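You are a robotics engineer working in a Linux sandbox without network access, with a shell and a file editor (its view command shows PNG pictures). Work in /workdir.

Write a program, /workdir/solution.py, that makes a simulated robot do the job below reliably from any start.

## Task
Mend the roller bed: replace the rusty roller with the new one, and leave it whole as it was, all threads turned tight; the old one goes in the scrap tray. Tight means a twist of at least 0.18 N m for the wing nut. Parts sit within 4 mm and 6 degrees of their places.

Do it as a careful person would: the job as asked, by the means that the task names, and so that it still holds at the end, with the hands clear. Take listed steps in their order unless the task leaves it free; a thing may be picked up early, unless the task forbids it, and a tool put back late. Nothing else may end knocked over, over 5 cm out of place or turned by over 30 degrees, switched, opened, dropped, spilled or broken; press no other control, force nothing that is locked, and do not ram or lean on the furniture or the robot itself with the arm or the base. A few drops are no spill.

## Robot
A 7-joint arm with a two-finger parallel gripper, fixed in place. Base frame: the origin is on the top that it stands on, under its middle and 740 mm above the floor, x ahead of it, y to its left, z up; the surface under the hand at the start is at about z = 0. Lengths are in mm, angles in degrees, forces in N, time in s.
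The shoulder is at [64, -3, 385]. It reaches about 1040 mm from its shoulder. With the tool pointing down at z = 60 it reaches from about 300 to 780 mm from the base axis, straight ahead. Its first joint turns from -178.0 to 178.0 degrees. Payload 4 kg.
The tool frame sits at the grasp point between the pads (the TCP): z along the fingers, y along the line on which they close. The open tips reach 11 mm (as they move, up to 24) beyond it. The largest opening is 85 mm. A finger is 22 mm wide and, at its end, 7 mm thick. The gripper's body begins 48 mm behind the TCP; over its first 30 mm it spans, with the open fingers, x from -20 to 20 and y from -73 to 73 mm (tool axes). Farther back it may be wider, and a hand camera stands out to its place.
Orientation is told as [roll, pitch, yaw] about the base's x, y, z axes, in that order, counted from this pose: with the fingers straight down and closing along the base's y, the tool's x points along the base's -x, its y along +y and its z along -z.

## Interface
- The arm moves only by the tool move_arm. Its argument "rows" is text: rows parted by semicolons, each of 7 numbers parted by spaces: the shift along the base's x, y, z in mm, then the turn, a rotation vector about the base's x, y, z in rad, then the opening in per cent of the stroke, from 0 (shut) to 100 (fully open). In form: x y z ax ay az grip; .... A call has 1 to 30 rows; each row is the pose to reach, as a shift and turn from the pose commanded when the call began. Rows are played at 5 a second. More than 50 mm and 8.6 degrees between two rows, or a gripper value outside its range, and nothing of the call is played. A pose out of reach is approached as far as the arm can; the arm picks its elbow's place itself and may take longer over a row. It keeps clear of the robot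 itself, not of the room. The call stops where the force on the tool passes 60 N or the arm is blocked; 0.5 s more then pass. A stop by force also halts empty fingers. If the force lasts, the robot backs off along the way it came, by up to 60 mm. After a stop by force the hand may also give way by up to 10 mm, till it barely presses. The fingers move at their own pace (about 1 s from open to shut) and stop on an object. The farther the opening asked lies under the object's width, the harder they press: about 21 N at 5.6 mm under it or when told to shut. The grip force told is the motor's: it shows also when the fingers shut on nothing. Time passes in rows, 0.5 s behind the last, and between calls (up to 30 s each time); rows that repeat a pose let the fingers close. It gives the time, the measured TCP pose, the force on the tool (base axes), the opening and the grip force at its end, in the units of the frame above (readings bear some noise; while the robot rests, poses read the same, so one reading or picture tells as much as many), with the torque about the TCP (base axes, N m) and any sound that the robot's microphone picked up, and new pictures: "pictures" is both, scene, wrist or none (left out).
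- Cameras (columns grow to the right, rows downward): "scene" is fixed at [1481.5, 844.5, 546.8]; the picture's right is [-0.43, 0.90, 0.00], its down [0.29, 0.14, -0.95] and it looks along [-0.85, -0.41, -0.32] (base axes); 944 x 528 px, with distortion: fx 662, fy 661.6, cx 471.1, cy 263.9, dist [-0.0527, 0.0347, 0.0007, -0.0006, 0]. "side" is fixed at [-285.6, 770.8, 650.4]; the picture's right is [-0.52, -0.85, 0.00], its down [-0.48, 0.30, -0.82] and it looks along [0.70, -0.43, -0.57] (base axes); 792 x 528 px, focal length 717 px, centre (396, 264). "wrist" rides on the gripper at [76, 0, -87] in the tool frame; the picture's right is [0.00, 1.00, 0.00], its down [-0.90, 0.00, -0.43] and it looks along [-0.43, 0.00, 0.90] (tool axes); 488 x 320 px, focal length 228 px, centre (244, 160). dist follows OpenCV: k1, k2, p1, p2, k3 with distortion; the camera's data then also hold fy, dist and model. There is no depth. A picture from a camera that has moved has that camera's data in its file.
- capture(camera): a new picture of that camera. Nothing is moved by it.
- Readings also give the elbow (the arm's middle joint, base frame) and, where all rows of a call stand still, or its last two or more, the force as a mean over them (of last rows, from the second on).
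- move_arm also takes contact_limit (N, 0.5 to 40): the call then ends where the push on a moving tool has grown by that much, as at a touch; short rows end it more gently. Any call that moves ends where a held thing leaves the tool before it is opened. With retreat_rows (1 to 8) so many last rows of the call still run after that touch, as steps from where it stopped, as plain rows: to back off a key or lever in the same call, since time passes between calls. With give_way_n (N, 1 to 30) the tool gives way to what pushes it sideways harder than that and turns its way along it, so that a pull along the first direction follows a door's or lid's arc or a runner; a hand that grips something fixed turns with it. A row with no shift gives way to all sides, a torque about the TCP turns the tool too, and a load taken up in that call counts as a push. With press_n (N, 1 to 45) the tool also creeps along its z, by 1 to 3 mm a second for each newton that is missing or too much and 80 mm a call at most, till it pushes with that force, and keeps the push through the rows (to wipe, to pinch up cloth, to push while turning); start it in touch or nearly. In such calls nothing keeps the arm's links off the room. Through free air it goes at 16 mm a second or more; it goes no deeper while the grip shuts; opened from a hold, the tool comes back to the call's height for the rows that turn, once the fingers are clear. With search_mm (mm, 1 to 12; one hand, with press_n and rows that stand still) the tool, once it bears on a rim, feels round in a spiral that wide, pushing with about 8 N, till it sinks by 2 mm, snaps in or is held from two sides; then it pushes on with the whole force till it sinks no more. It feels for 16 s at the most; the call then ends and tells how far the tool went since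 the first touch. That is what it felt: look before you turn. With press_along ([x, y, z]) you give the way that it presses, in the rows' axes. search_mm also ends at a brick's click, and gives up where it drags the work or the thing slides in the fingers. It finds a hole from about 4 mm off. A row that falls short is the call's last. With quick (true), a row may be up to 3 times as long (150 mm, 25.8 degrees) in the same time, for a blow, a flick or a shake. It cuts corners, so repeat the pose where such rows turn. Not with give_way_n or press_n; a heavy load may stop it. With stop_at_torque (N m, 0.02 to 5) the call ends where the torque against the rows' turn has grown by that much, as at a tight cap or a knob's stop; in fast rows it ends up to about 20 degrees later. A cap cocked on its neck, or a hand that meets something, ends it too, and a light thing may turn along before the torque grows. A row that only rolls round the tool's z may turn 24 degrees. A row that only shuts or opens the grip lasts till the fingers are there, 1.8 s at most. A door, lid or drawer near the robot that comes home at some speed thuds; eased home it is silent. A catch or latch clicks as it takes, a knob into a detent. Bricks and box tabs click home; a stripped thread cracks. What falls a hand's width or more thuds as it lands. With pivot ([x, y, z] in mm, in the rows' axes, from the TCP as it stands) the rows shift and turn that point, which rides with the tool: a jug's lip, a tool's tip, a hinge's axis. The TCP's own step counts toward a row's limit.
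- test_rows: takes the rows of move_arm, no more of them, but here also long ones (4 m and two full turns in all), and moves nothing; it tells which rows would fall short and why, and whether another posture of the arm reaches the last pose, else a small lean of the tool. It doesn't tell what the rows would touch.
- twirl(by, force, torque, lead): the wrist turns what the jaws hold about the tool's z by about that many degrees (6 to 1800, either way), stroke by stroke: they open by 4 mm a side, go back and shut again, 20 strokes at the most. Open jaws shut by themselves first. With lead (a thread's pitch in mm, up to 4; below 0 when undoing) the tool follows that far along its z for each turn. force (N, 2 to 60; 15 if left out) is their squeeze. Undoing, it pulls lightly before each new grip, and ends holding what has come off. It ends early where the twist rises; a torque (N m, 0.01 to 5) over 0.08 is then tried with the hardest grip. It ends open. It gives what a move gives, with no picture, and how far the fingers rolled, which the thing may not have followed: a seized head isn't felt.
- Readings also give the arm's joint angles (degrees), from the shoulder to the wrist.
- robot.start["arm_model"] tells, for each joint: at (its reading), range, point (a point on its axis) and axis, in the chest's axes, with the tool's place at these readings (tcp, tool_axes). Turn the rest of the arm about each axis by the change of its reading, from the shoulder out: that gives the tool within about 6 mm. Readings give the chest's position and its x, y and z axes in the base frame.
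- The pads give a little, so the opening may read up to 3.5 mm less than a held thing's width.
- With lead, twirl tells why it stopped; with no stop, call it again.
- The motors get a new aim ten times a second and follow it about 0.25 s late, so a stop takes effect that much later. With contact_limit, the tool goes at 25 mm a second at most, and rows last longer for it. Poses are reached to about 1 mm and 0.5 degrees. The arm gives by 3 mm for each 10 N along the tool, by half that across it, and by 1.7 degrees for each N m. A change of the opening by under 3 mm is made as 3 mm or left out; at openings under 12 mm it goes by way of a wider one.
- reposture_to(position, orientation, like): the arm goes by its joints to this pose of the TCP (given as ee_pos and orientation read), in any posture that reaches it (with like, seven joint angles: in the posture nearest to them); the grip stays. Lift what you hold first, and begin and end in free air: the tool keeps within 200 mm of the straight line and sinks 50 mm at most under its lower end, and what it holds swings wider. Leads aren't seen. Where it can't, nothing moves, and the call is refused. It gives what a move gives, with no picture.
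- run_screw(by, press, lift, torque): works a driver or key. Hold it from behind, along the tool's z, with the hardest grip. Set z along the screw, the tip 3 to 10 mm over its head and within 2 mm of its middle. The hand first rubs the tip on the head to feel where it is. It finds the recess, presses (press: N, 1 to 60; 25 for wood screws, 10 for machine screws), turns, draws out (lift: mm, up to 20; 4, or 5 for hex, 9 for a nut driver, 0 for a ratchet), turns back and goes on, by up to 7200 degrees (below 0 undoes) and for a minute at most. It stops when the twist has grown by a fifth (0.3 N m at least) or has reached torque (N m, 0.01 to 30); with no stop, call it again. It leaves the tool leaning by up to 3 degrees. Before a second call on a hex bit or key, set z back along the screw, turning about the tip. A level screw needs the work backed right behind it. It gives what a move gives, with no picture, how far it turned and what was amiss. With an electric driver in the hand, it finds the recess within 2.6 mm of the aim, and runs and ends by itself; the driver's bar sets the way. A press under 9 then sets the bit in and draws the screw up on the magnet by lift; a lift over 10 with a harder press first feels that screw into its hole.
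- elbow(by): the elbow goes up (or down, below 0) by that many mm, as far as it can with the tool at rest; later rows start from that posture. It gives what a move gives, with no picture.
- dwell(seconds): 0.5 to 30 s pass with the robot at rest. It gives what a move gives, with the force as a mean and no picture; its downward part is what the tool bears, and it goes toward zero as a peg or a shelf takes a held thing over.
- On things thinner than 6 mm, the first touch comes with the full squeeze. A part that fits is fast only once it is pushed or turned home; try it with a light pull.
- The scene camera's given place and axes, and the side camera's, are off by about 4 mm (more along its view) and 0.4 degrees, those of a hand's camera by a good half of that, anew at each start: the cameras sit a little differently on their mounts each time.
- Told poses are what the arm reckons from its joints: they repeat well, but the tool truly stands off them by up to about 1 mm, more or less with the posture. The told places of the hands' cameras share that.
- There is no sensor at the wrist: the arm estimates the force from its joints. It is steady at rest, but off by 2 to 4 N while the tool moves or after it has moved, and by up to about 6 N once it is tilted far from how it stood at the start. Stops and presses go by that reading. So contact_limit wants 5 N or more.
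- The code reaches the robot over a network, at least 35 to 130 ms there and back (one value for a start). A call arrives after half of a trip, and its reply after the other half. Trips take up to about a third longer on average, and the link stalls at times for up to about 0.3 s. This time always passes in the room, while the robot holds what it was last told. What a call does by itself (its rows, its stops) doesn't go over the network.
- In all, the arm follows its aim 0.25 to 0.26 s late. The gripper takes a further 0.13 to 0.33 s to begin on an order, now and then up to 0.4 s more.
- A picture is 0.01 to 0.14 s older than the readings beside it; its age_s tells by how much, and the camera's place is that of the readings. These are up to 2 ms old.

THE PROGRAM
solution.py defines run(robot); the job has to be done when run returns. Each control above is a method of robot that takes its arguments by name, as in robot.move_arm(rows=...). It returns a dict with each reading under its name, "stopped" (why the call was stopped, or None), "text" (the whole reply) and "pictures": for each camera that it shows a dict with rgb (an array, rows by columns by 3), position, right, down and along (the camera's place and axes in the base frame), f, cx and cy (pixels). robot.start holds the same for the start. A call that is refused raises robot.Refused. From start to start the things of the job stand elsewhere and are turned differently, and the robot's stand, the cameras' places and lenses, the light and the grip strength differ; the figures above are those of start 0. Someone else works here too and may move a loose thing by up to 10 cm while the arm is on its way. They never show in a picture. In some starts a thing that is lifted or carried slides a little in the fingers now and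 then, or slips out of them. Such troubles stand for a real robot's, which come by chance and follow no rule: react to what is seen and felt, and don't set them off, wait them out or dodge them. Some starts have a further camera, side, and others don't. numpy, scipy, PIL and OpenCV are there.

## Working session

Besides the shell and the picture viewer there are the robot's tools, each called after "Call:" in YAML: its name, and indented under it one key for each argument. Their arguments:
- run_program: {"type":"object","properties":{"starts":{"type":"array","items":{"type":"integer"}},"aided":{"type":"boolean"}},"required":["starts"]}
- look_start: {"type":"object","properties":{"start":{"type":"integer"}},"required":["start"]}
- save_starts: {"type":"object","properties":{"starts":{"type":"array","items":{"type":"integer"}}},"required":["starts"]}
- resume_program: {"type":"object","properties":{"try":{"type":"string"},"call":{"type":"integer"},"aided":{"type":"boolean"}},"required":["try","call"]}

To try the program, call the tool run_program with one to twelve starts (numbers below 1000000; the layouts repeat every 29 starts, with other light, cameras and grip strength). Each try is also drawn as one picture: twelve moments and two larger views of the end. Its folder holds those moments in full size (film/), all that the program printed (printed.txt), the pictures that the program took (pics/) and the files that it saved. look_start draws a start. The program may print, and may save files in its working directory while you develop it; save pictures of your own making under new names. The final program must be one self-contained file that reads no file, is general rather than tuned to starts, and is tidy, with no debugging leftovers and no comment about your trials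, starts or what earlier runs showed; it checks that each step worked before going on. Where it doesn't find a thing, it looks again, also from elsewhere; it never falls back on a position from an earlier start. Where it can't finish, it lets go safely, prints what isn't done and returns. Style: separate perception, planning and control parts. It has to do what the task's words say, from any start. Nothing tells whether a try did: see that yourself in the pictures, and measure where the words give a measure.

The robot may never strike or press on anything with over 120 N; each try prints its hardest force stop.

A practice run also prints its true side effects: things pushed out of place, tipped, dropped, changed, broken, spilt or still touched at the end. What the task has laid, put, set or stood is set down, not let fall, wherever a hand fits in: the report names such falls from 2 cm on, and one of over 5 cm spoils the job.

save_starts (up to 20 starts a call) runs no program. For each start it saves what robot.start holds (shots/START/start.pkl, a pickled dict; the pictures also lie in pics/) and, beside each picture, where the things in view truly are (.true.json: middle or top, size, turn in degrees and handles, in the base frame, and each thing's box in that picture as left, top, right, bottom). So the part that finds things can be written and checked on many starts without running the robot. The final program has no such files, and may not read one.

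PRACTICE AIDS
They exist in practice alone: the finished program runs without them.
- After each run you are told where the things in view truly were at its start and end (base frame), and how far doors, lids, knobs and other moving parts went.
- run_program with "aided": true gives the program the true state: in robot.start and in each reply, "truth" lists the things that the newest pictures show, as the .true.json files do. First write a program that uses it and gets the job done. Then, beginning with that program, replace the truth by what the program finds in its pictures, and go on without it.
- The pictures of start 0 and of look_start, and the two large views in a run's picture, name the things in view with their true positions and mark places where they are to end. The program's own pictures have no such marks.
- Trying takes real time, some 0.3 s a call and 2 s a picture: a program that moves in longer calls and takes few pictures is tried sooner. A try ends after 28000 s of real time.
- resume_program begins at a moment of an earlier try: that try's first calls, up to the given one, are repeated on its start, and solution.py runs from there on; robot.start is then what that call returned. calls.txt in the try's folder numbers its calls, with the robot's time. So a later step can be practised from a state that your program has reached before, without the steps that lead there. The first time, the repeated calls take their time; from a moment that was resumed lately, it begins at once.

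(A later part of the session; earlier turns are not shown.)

Call:
run_program:
  starts: [412,413,414,415,416,417,418,419,420,421,422,423]

```text
start 412: the program ran to its end; ended at 965 s after 532 calls; force stops 0; side effects: none; picture: runs/075_start412/film.png
truly, at the start (base frame, mm): roller middle [236.0, 335.0, 47.0], turned 45.0 degrees; roller middle [281.0, 380.0, 47.0], turned 45.0 degrees; new roller middle [125.0, 253.0, 27.0], turned 45.0 degrees; roller middle [372.0, 471.0, 47.0], turned 45.0 degrees; side guide middle [371.0, 336.0, 68.0], turned 45.0 degrees; side guide middle [237.0, 470.0, 68.0], turned 45.0 degrees; gauge bridge middle [304.0, 403.0, 97.0], turned 45.0 degrees; wing nut middle [371.0, 336.0, 123.0], turned 45.0 degrees; wing nut middle [237.0, 470.0, 123.0], turned 45.0 degrees; rusty roller middle [327.0, 426.0, 47.0], turned 45.0 degrees; bed scrap top [436.0, 699.0, 4.0], turned 33.0 degrees
truly, at the end (base frame, mm): roller middle [236.0, 335.0, 47.0], turned 45.0 degrees; roller middle [281.0, 380.0, 47.0], turned 45.0 degrees; new roller middle [327.0, 425.0, 47.0], turned 45.0 degrees; roller middle [372.0, 471.0, 47.0], turned 45.0 degrees; side guide middle [371.0, 335.0, 68.0], turned 45.0 degrees; side guide middle [238.0, 470.0, 68.0], turned 45.0 degrees; gauge bridge middle [304.0, 405.0, 97.0], turned 45.0 degrees; wing nut middle [371.0, 336.0, 123.0], turned -87.0 degrees; wing nut middle [237.0, 470.0, 123.0], turned 117.0 degrees; rusty roller middle [435.0, 699.0, 23.0], turned 33.0 degrees; bed scrap top [436.0, 699.0, 4.0], turned 33.0 degrees; leaflet middle [-7.0, 624.0, 133.0], turned 48.0 degrees; scrap tray middle [436.0, 699.0, 20.0], turned 33.0 degrees
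The roller bed is mended.

start 413: the program ran to its end; ended at 975 s after 540 calls; force stops 0; side effects: none; picture: runs/075_start413/film.png
truly, at the start (base frame, mm): roller middle [655.0, -117.0, 47.0], turned 135.0 degrees; roller middle [610.0, -72.0, 47.0], turned 135.0 degrees; new roller middle [737.0, -228.0, 27.0], turned 135.0 degrees; roller middle [519.0, 18.0, 47.0], turned 135.0 degrees; side guide middle [654.0, 18.0, 68.0], turned 135.0 degrees; side guide middle [520.0, -117.0, 68.0], turned 135.0 degrees; gauge bridge middle [587.0, -49.0, 97.0], turned 135.0 degrees; wing nut middle [654.0, 18.0, 123.0], turned 135.0 degrees; wing nut middle [520.0, -117.0, 123.0], turned 135.0 degrees; rusty roller middle [564.0, -27.0, 47.0], turned 135.0 degrees; bed scrap top [317.0, 143.0, 4.0], turned 144.0 degrees; scrap tray middle [317.0, 143.0, 20.0], turned 144.0 degrees
truly, at the end (base frame, mm): roller middle [655.0, -117.0, 47.0], turned 135.0 degrees; roller middle [610.0, -72.0, 47.0], turned 135.0 degrees; new roller middle [564.0, -26.0, 47.0], turned 135.0 degrees; roller middle [519.0, 18.0, 47.0], turned 135.0 degrees; side guide middle [655.0, 17.0, 68.0], turned 135.0 degrees; side guide middle [520.0, -117.0, 68.0], turned 135.0 degrees; gauge bridge middle [587.0, -50.0, 97.0], turned 135.0 degrees; wing nut middle [654.0, 18.0, 123.0], turned -132.0 degrees; wing nut middle [520.0, -117.0, 123.0], turned 59.0 degrees; rusty roller middle [314.0, 144.0, 23.0], turned 145.0 degrees; bed scrap top [317.0, 143.0, 4.0], turned 144.0 degrees; leaflet middle [293.0, -246.0, 133.0], turned 138.0 degrees; scrap tray middle [317.0, 143.0, 20.0], turned 144.0 degrees
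The roller bed is mended.

start 414: the program ran to its end; ended at 1023 s after 573 calls; force stops 0; side effects: none; picture: runs/075_start414/film.png
truly, at the start (base frame, mm): roller middle [165.0, 264.0, 47.0], turned 45.0 degrees; roller middle [211.0, 310.0, 47.0], turned 45.0 degrees; new roller middle [75.0, 460.0, 19.0], turned -48.0 degrees; roller middle [301.0, 400.0, 47.0], turned 45.0 degrees; side guide middle [301.0, 265.0, 68.0], turned 45.0 degrees; side guide middle [166.0, 400.0, 68.0], turned 45.0 degrees; gauge bridge middle [233.0, 332.0, 97.0], turned 45.0 degrees; wing nut middle [301.0, 265.0, 123.0], turned 45.0 degrees; wing nut middle [166.0, 400.0, 123.0], turned 45.0 degrees; rusty roller middle [256.0, 355.0, 47.0], turned 45.0 degrees; bed scrap top [399.0, 701.0, 4.0], turned 11.0 degrees
truly, at the end (base frame, mm): roller middle [165.0, 264.0, 47.0], turned 45.0 degrees; roller middle [211.0, 310.0, 47.0], turned 45.0 degrees; new roller middle [257.0, 354.0, 47.0], turned 45.0 degrees; roller middle [301.0, 400.0, 47.0], turned 45.0 degrees; side guide middle [301.0, 265.0, 68.0], turned 45.0 degrees; side guide middle [167.0, 399.0, 68.0], turned 45.0 degrees; gauge bridge middle [233.0, 333.0, 97.0], turned 45.0 degrees; wing nut middle [301.0, 265.0, 123.0], turned 108.0 degrees; wing nut middle [166.0, 400.0, 123.0], turned 106.0 degrees; rusty roller middle [402.0, 701.0, 23.0], turned 12.0 degrees; bed scrap top [399.0, 701.0, 4.0], turned 11.0 degrees; leaflet middle [-12.0, 605.0, 133.0], turned 41.0 degrees
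The roller bed is mended.

start 415: the program ran to its end; ended at 1006 s after 535 calls; force stops 0; side effects: none; picture: runs/075_start415/film.png
truly, at the start (base frame, mm): roller middle [454.0, -80.0, 47.0], turned 0.0 degrees; roller middle [518.0, -80.0, 47.0], turned 0.0 degrees; new roller middle [477.0, 92.0, 19.0], turned -106.0 degrees; roller middle [646.0, -80.0, 47.0], turned 0.0 degrees; side guide middle [550.0, -175.0, 68.0], turned 0.0 degrees; side guide middle [550.0, 15.0, 68.0], turned 0.0 degrees; gauge bridge middle [550.0, -80.0, 97.0], turned 0.0 degrees; wing nut middle [550.0, -175.0, 123.0], turned 0.0 degrees; wing nut middle [550.0, 15.0, 123.0], turned 0.0 degrees; rusty roller middle [582.0, -80.0, 47.0], turned 0.0 degrees; bed scrap top [934.0, 36.0, 4.0], turned 18.0 degrees
truly, at the end (base frame, mm): roller middle [454.0, -80.0, 47.0], turned 0.0 degrees; roller middle [518.0, -80.0, 47.0], turned 0.0 degrees; new roller middle [582.0, -80.0, 47.0], turned -180.0 degrees; roller middle [646.0, -80.0, 47.0], turned 0.0 degrees; side guide middle [551.0, -175.0, 68.0], turned 0.0 degrees; side guide middle [550.0, 16.0, 68.0], turned 0.0 degrees; gauge bridge middle [550.0, -79.0, 97.0], turned 0.0 degrees; wing nut middle [550.0, -175.0, 123.0], turned -173.0 degrees; wing nut middle [550.0, 15.0, 123.0], turned 47.0 degrees; rusty roller middle [974.0, 49.0, 23.0], turned 17.0 degrees; bed scrap top [933.0, 36.0, 4.0], turned 18.0 degrees; leaflet middle [601.0, 289.0, 133.0], turned 3.0 degrees
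The roller bed is mended.

start 416: the program ran to its end; ended at 1007 s after 572 calls; force stops 0; side effects: none; picture: runs/075_start416/film.png
truly, at the start (base frame, mm): roller middle [726.0, -188.0, 47.0], turned 135.0 degrees; roller middle [680.0, -143.0, 47.0], turned 135.0 degrees; new roller middle [808.0, -298.0, 27.0], turned 135.0 degrees; roller middle [590.0, -52.0, 47.0], turned 135.0 degrees; side guide middle [725.0, -53.0, 68.0], turned 135.0 degrees; side guide middle [591.0, -187.0, 68.0], turned 135.0 degrees; gauge bridge middle [658.0, -120.0, 97.0], turned 135.0 degrees; wing nut middle [725.0, -53.0, 123.0], turned 135.0 degrees; wing nut middle [591.0, -187.0, 123.0], turned 135.0 degrees; rusty roller middle [635.0, -97.0, 47.0], turned 135.0 degrees; bed scrap top [299.0, 85.0, 4.0], turned 143.0 degrees; leaflet middle [442.0, -287.0, 133.0], turned 142.0 degrees
truly, at the end (base frame, mm): roller middle [726.0, -188.0, 47.0], turned 135.0 degrees; roller middle [680.0, -143.0, 47.0], turned 135.0 degrees; new roller middle [636.0, -97.0, 47.0], turned -45.0 degrees; roller middle [590.0, -52.0, 47.0], turned 135.0 degrees; side guide middle [725.0, -53.0, 68.0], turned 135.0 degrees; side guide middle [591.0, -187.0, 68.0], turned 135.0 degrees; gauge bridge middle [659.0, -119.0, 97.0], turned 135.0 degrees; wing nut middle [725.0, -53.0, 123.0], turned -138.0 degrees; wing nut middle [591.0, -187.0, 123.0], turned -159.0 degrees; rusty roller middle [299.0, 85.0, 23.0], turned 143.0 degrees; bed scrap top [299.0, 85.0, 4.0], turned 143.0 degrees; leaflet middle [442.0, -287.0, 133.0], turned 142.0 degrees
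The roller bed is mended.

start 417: the program ran to its end; ended at 970 s after 536 calls; force stops 0; side effects: none; picture: runs/075_start417/film.png
truly, at the start (base frame, mm): roller middle [307.0, 335.0, 47.0], turned 45.0 degrees; roller middle [352.0, 380.0, 47.0], turned 45.0 degrees; new roller middle [196.0, 253.0, 27.0], turned 45.0 degrees; roller middle [443.0, 471.0, 47.0], turned 45.0 degrees; side guide middle [442.0, 336.0, 68.0], turned 45.0 degrees; side guide middle [308.0, 470.0, 68.0], turned 45.0 degrees; gauge bridge middle [375.0, 403.0, 97.0], turned 45.0 degrees; wing nut middle [442.0, 336.0, 123.0], turned 45.0 degrees; wing nut middle [307.0, 470.0, 123.0], turned 45.0 degrees; rusty roller middle [397.0, 426.0, 47.0], turned 45.0 degrees; bed scrap top [590.0, 699.0, 4.0], turned 26.0 degrees; leaflet middle [57.0, 528.0, 133.0], turned 50.0 degrees
truly, at the end (base frame, mm): roller middle [307.0, 335.0, 47.0], turned 45.0 degrees; roller middle [352.0, 380.0, 47.0], turned 45.0 degrees; new roller middle [397.0, 427.0, 47.0], turned 45.0 degrees; roller middle [443.0, 471.0, 47.0], turned 45.0 degrees; side guide middle [443.0, 336.0, 68.0], turned 45.0 degrees; side guide middle [308.0, 471.0, 68.0], turned 45.0 degrees; gauge bridge middle [375.0, 404.0, 97.0], turned 45.0 degrees; wing nut middle [442.0, 336.0, 123.0], turned -109.0 degrees; wing nut middle [307.0, 470.0, 123.0], turned 107.0 degrees; rusty roller middle [629.0, 715.0, 23.0], turned 26.0 degrees; bed scrap top [590.0, 700.0, 4.0], turned 26.0 degrees; leaflet middle [57.0, 528.0, 133.0], turned 50.0 degrees; scrap tray middle [590.0, 700.0, 20.0], turned 26.0 degrees
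The roller bed is mended.

start 418: the program ran to its end; ended at 1166 s after 657 calls; force stops 0; side effects: none; picture: runs/075_start418/film.png
truly, at the start (base frame, mm): roller middle [454.0, 70.0, 47.0], turned 0.0 degrees; roller middle [518.0, 70.0, 47.0], turned 0.0 degrees; new roller middle [374.0, 157.0, 19.0], turned 15.0 degrees; roller middle [646.0, 70.0, 47.0], turned 0.0 degrees; side guide middle [550.0, -25.0, 68.0], turned 0.0 degrees; side guide middle [550.0, 165.0, 68.0], turned 0.0 degrees; gauge bridge middle [550.0, 70.0, 97.0], turned 0.0 degrees; wing nut middle [550.0, -25.0, 123.0], turned 0.0 degrees; wing nut middle [550.0, 165.0, 123.0], turned 0.0 degrees; rusty roller middle [582.0, 70.0, 47.0], turned 0.0 degrees; bed scrap top [796.0, 95.0, 4.0], turned -1.0 degrees; scrap tray middle [796.0, 95.0, 20.0], turned -1.0 degrees
truly, at the end (base frame, mm): roller middle [455.0, 70.0, 47.0], turned 0.0 degrees; roller middle [517.0, 70.0, 47.0], turned 0.0 degrees; new roller middle [582.0, 69.0, 47.0], turned 0.0 degrees; roller middle [647.0, 70.0, 47.0], turned 0.0 degrees; side guide middle [551.0, -25.0, 68.0], turned 0.0 degrees; side guide middle [551.0, 165.0, 68.0], turned 0.0 degrees; gauge bridge middle [551.0, 71.0, 97.0], turned 0.0 degrees; wing nut middle [550.0, -25.0, 123.0], turned 58.0 degrees; wing nut middle [550.0, 165.0, 123.0], turned 74.0 degrees; rusty roller middle [797.0, 95.0, 23.0], turned -1.0 degrees; bed scrap top [796.0, 95.0, 4.0], turned -1.0 degrees; leaflet middle [635.0, 392.0, 133.0], turned 7.0 degrees; scrap tray middle [796.0, 95.0, 20.0], turned -1.0 degrees
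The roller bed is mended.

start 419: the program ran to its end; ended at 964 s after 532 calls; force stops 0; side effects: none; picture: runs/075_start419/film.png
truly, at the start (base frame, mm): roller middle [229.0, -342.0, 47.0], turned -45.0 degrees; roller middle [274.0, -387.0, 47.0], turned -45.0 degrees; new roller middle [147.0, -232.0, 27.0], turned -45.0 degrees; roller middle [365.0, -478.0, 47.0], turned -45.0 degrees; side guide middle [230.0, -477.0, 68.0], turned -45.0 degrees; side guide middle [364.0, -343.0, 68.0], turned -45.0 degrees; gauge bridge middle [297.0, -410.0, 97.0], turned -45.0 degrees; wing nut middle [230.0, -477.0, 123.0], turned -45.0 degrees; wing nut middle [364.0, -343.0, 123.0], turned -45.0 degrees; rusty roller middle [320.0, -433.0, 47.0], turned -45.0 degrees; bed scrap top [565.0, -712.0, 4.0], turned -13.0 degrees
truly, at the end (base frame, mm): roller middle [229.0, -342.0, 47.0], turned -45.0 degrees; roller middle [274.0, -387.0, 47.0], turned -45.0 degrees; new roller middle [320.0, -433.0, 47.0], turned 135.0 degrees; roller middle [365.0, -478.0, 47.0], turned -45.0 degrees; side guide middle [230.0, -478.0, 68.0], turned -45.0 degrees; side guide middle [365.0, -343.0, 68.0], turned -45.0 degrees; gauge bridge middle [297.0, -411.0, 97.0], turned -45.0 degrees; wing nut middle [230.0, -477.0, 123.0], turned 163.0 degrees; wing nut middle [364.0, -343.0, 123.0], turned 2.0 degrees; rusty roller middle [584.0, -717.0, 23.0], turned 166.0 degrees; bed scrap top [565.0, -712.0, 4.0], turned -13.0 degrees
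The roller bed is mended.

start 420: the program ran to its end; ended at 979 s after 538 calls; force stops 0; side effects: none; picture: runs/075_start420/film.png
truly, at the start (base frame, mm): roller middle [236.0, 335.0, 47.0], turned 45.0 degrees; roller middle [281.0, 380.0, 47.0], turned 45.0 degrees; new roller middle [126.0, 253.0, 27.0], turned 45.0 degrees; roller middle [372.0, 471.0, 47.0], turned 45.0 degrees; side guide middle [371.0, 336.0, 68.0], turned 45.0 degrees; side guide middle [237.0, 470.0, 68.0], turned 45.0 degrees; gauge bridge middle [304.0, 403.0, 97.0], turned 45.0 degrees; wing nut middle [371.0, 336.0, 123.0], turned 45.0 degrees; wing nut middle [237.0, 470.0, 123.0], turned 45.0 degrees; rusty roller middle [327.0, 426.0, 47.0], turned 45.0 degrees; bed scrap top [496.0, 731.0, 4.0], turned 72.0 degrees; leaflet middle [-3.0, 588.0, 133.0], turned 47.0 degrees
truly, at the end (base frame, mm): roller middle [236.0, 335.0, 47.0], turned 45.0 degrees; roller middle [281.0, 380.0, 47.0], turned 45.0 degrees; new roller middle [326.0, 426.0, 47.0], turned 45.0 degrees; roller middle [372.0, 471.0, 47.0], turned 45.0 degrees; side guide middle [372.0, 337.0, 68.0], turned 45.0 degrees; side guide middle [237.0, 471.0, 68.0], turned 45.0 degrees; gauge bridge middle [303.0, 404.0, 97.0], turned 45.0 degrees; wing nut middle [371.0, 336.0, 123.0], turned -87.0 degrees; wing nut middle [237.0, 470.0, 123.0], turned 121.0 degrees; rusty roller middle [500.0, 752.0, 23.0], turned 73.0 degrees; bed scrap top [496.0, 731.0, 4.0], turned 72.0 degrees; leaflet middle [-3.0, 588.0, 133.0], turned 47.0 degrees; scrap tray middle [496.0, 731.0, 20.0], turned 72.0 degrees
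The roller bed is mended.

start 421: the program ran to its end; ended at 964 s after 544 calls; force stops 0; side effects: none; picture: runs/075_start421/film.png
truly, at the start (base frame, mm): roller middle [201.0, 300.0, 47.0], turned 45.0 degrees; roller middle [246.0, 345.0, 47.0], turned 45.0 degrees; new roller middle [66.0, 435.0, 19.0], turned -23.0 degrees; roller middle [336.0, 436.0, 47.0], turned 45.0 degrees; side guide middle [336.0, 301.0, 68.0], turned 45.0 degrees; side guide middle [201.0, 435.0, 68.0], turned 45.0 degrees; gauge bridge middle [269.0, 368.0, 97.0], turned 45.0 degrees; wing nut middle [336.0, 301.0, 123.0], turned 45.0 degrees; wing nut middle [201.0, 435.0, 123.0], turned 45.0 degrees; rusty roller middle [291.0, 390.0, 47.0], turned 45.0 degrees; bed scrap top [414.0, 637.0, 4.0], turned 28.0 degrees
truly, at the end (base frame, mm): roller middle [201.0, 300.0, 47.0], turned 45.0 degrees; roller middle [246.0, 345.0, 47.0], turned 45.0 degrees; new roller middle [290.0, 391.0, 47.0], turned 45.0 degrees; roller middle [336.0, 436.0, 47.0], turned 45.0 degrees; side guide middle [336.0, 301.0, 68.0], turned 45.0 degrees; side guide middle [201.0, 435.0, 68.0], turned 45.0 degrees; gauge bridge middle [269.0, 368.0, 97.0], turned 45.0 degrees; wing nut middle [336.0, 301.0, 123.0], turned -88.0 degrees; wing nut middle [201.0, 435.0, 123.0], turned 118.0 degrees; rusty roller middle [406.0, 633.0, 23.0], turned 28.0 degrees; bed scrap top [414.0, 637.0, 4.0], turned 28.0 degrees; leaflet middle [35.0, 671.0, 133.0], turned 45.0 degrees; scrap tray middle [414.0, 637.0, 20.0], turned 28.0 degrees
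The roller bed is mended.

start 422: the program ran to its end; ended at 939 s after 526 calls; force stops 0; side effects: none; picture: runs/075_start422/film.png
truly, at the start (base frame, mm): roller middle [655.0, -117.0, 47.0], turned 135.0 degrees; roller middle [610.0, -72.0, 47.0], turned 135.0 degrees; new roller middle [737.0, -228.0, 27.0], turned 135.0 degrees; roller middle [519.0, 18.0, 47.0], turned 135.0 degrees; side guide middle [654.0, 18.0, 68.0], turned 135.0 degrees; side guide middle [520.0, -117.0, 68.0], turned 135.0 degrees; gauge bridge middle [587.0, -49.0, 97.0], turned 135.0 degrees; wing nut middle [654.0, 18.0, 123.0], turned 135.0 degrees; wing nut middle [520.0, -117.0, 123.0], turned 135.0 degrees; rusty roller middle [564.0, -27.0, 47.0], turned 135.0 degrees; bed scrap top [340.0, 127.0, 4.0], turned 124.0 degrees; leaflet middle [432.0, -291.0, 133.0], turned 144.0 degrees
truly, at the end (base frame, mm): roller middle [655.0, -117.0, 47.0], turned 135.0 degrees; roller middle [610.0, -72.0, 47.0], turned 135.0 degrees; new roller middle [565.0, -26.0, 47.0], turned 135.0 degrees; roller middle [519.0, 18.0, 47.0], turned 135.0 degrees; side guide middle [655.0, 17.0, 68.0], turned 135.0 degrees; side guide middle [520.0, -117.0, 68.0], turned 135.0 degrees; gauge bridge middle [588.0, -49.0, 97.0], turned 135.0 degrees; wing nut middle [654.0, 18.0, 123.0], turned -134.0 degrees; wing nut middle [520.0, -117.0, 123.0], turned 32.0 degrees; rusty roller middle [338.0, 130.0, 23.0], turned 124.0 degrees; bed scrap top [340.0, 127.0, 4.0], turned 124.0 degrees; leaflet middle [432.0, -291.0, 133.0], turned 144.0 degrees; scrap tray middle [340.0, 127.0, 20.0], turned 124.0 degrees
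The roller bed is mended.

start 423: the program ran to its end; ended at 1064 s after 569 calls; force stops 0; side effects: none; picture: runs/075_start423/film.png
truly, at the start (base frame, mm): roller middle [330.0, 404.0, 47.0], turned 90.0 degrees; roller middle [330.0, 468.0, 47.0], turned 90.0 degrees; new roller middle [310.0, 267.0, 27.0], turned 90.0 degrees; roller middle [330.0, 596.0, 47.0], turned 90.0 degrees; side guide middle [425.0, 500.0, 68.0], turned 90.0 degrees; side guide middle [235.0, 500.0, 68.0], turned 90.0 degrees; gauge bridge middle [330.0, 500.0, 97.0], turned 90.0 degrees; wing nut middle [425.0, 500.0, 123.0], turned 90.0 degrees; wing nut middle [235.0, 500.0, 123.0], turned 90.0 degrees; rusty roller middle [330.0, 532.0, 47.0], turned 90.0 degrees; bed scrap top [174.0, 823.0, 4.0], turned 86.0 degrees; leaflet middle [-2.0, 454.0, 133.0], turned 93.0 degrees
truly, at the end (base frame, mm): roller middle [330.0, 404.0, 47.0], turned 90.0 degrees; roller middle [330.0, 468.0, 47.0], turned 90.0 degrees; new roller middle [332.0, 533.0, 47.0], turned 90.0 degrees; roller middle [330.0, 596.0, 47.0], turned 90.0 degrees; side guide middle [426.0, 501.0, 68.0], turned 90.0 degrees; side guide middle [236.0, 501.0, 68.0], turned 90.0 degrees; gauge bridge middle [330.0, 500.0, 97.0], turned 90.0 degrees; wing nut middle [425.0, 500.0, 123.0], turned -103.0 degrees; wing nut middle [235.0, 500.0, 123.0], turned 120.0 degrees; rusty roller middle [175.0, 825.0, 23.0], turned -93.0 degrees; bed scrap top [174.0, 823.0, 4.0], turned 86.0 degrees; leaflet middle [-2.0, 454.0, 133.0], turned 93.0 degrees; scrap tray middle [174.0, 823.0, 20.0], turned 86.0 degrees
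The roller bed is mended.
```

```bash
cd /workdir && cp solution.py final_v10.py && ls runs/075_start418; cat t59.py; cat runs/075_start418/pics/$(ls runs/075_start418/pics | grep json | sed -n 10p); for s in 412 413 414 415 416 417 418 419 420 421 422 423; do echo $s $(ls runs/075_start$s/pics/*wrist.png | wc -l) $(awk '{print $4}' runs/075_start$s/calls.txt | sort | uniq -c | tr '\n' ' '); done
```

```text
calls.txt
film
film.png
pics
printed.txt
solution.py
from lib import *
import sys
L=looks(sys.argv[1]); ns=[n for n in sorted(L) if int(sys.argv[2])<=n<=int(sys.argv[3])]
ims=[]
for n in ns:
    im=cv2.imread(L[n]['file']); cv2.putText(im,str(n),(5,20),0,.7,(0,255,255),2); ims.append(im)
while len(ims)%3: ims.append(np.zeros_like(ims[0]))
cv2.imwrite('v/a0.png',np.vstack([np.hstack(ims[i:i+3]) for i in range(0,len(ims),3)])); print(ns)
{"position": [792.1, 83.8, 384.5], "right": [-0.0151, -0.9995, -0.0278], "down": [-0.9718, 0.0081, 0.2356], "along": [-0.2353, 0.0305, -0.9714], "f": 228.1, "cx": 244.0, "cy": 160.0, "age_s": 0.046}412 68 9 elbow 523 move_arm
413 72 1 elbow 539 move_arm
414 74 37 elbow 536 move_arm
415 72 1 elbow 534 move_arm
416 72 21 elbow 551 move_arm
417 71 7 elbow 529 move_arm
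418 97 21 elbow 636 move_arm
419 72 3 elbow 529 move_arm
420 68 9 elbow 529 move_arm
421 68 22 elbow 522 move_arm
422 68 6 elbow 520 move_arm
423 75 21 elbow 548 move_arm
```

View /workdir/runs/075_start418/film.png

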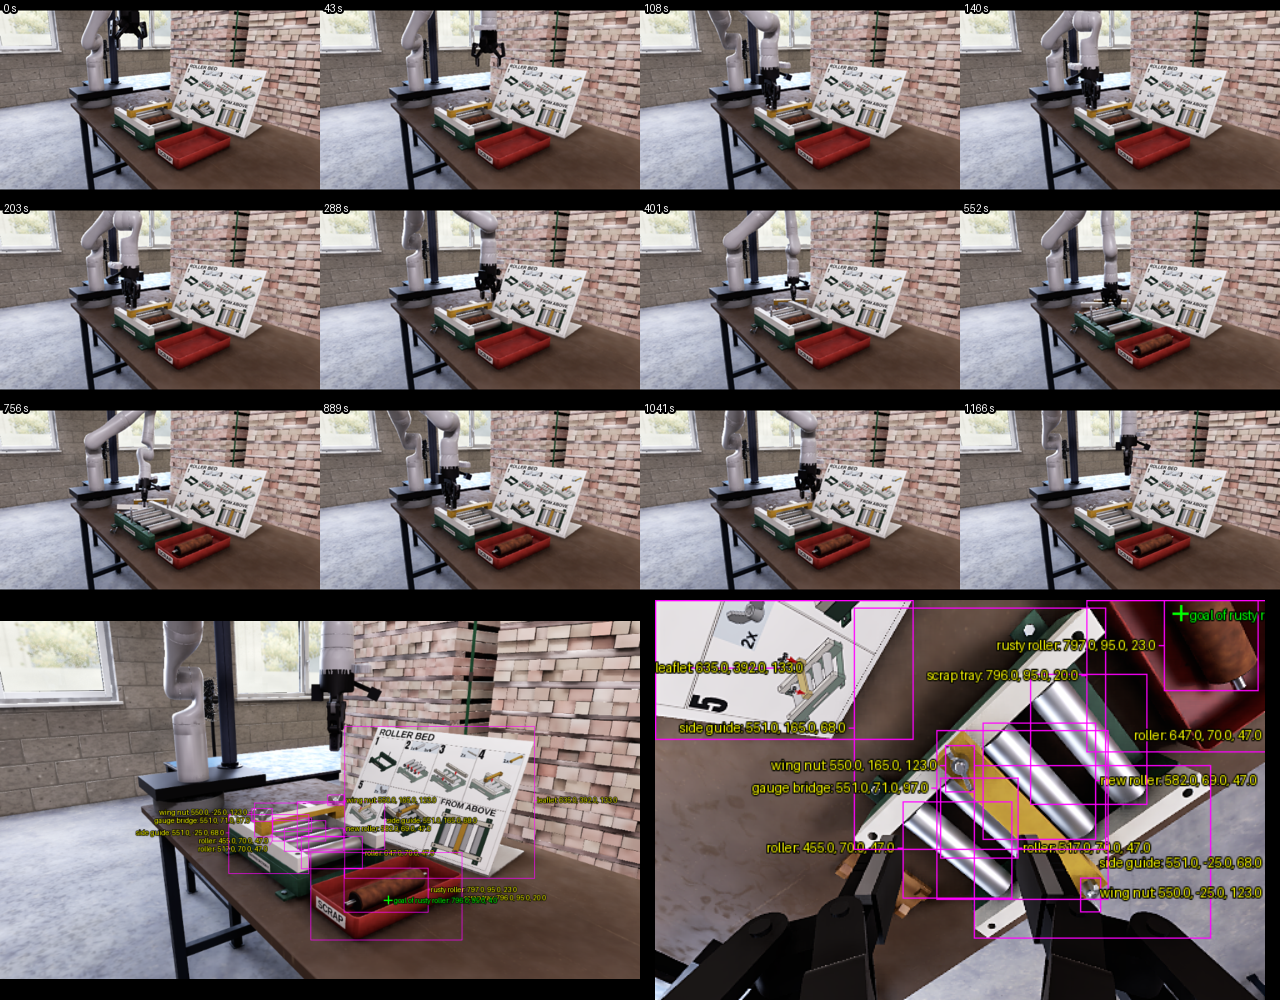

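```bash
cd /workdir && cat > t85.py <<'EOF'
import glob,sys,os,cv2,numpy as np
F=sorted(glob.glob('runs/%s/pics/*_wrist.png'%sys.argv[1]),key=lambda f:int(os.path.basename(f).split('_')[0]))
a,b=(int(sys.argv[2]),int(sys.argv[3])) if len(sys.argv)>3 else (0,999)
cols=int(sys.argv[4]) if len(sys.argv)>4 else 8
w=1600//cols; ims=[]
for i,f in enumerate(F):
    if a<=i<=b:
        im=cv2.resize(cv2.imread(f),(w,w*320//488),interpolation=cv2.INTER_AREA); cv2.putText(im,str(i),(3,14),0,.5,(0,255,255),2); ims.append(im)
while len(ims)%cols: ims.append(np.zeros_like(ims[0]))
cv2.imwrite('v/m_%s.png'%sys.argv[1],np.vstack([np.hstack(ims[i:i+cols]) for i in range(0,len(ims),cols)]))
EOF
python3 t85.py 075_start418 8 97 9
```

```text
(no output)
```

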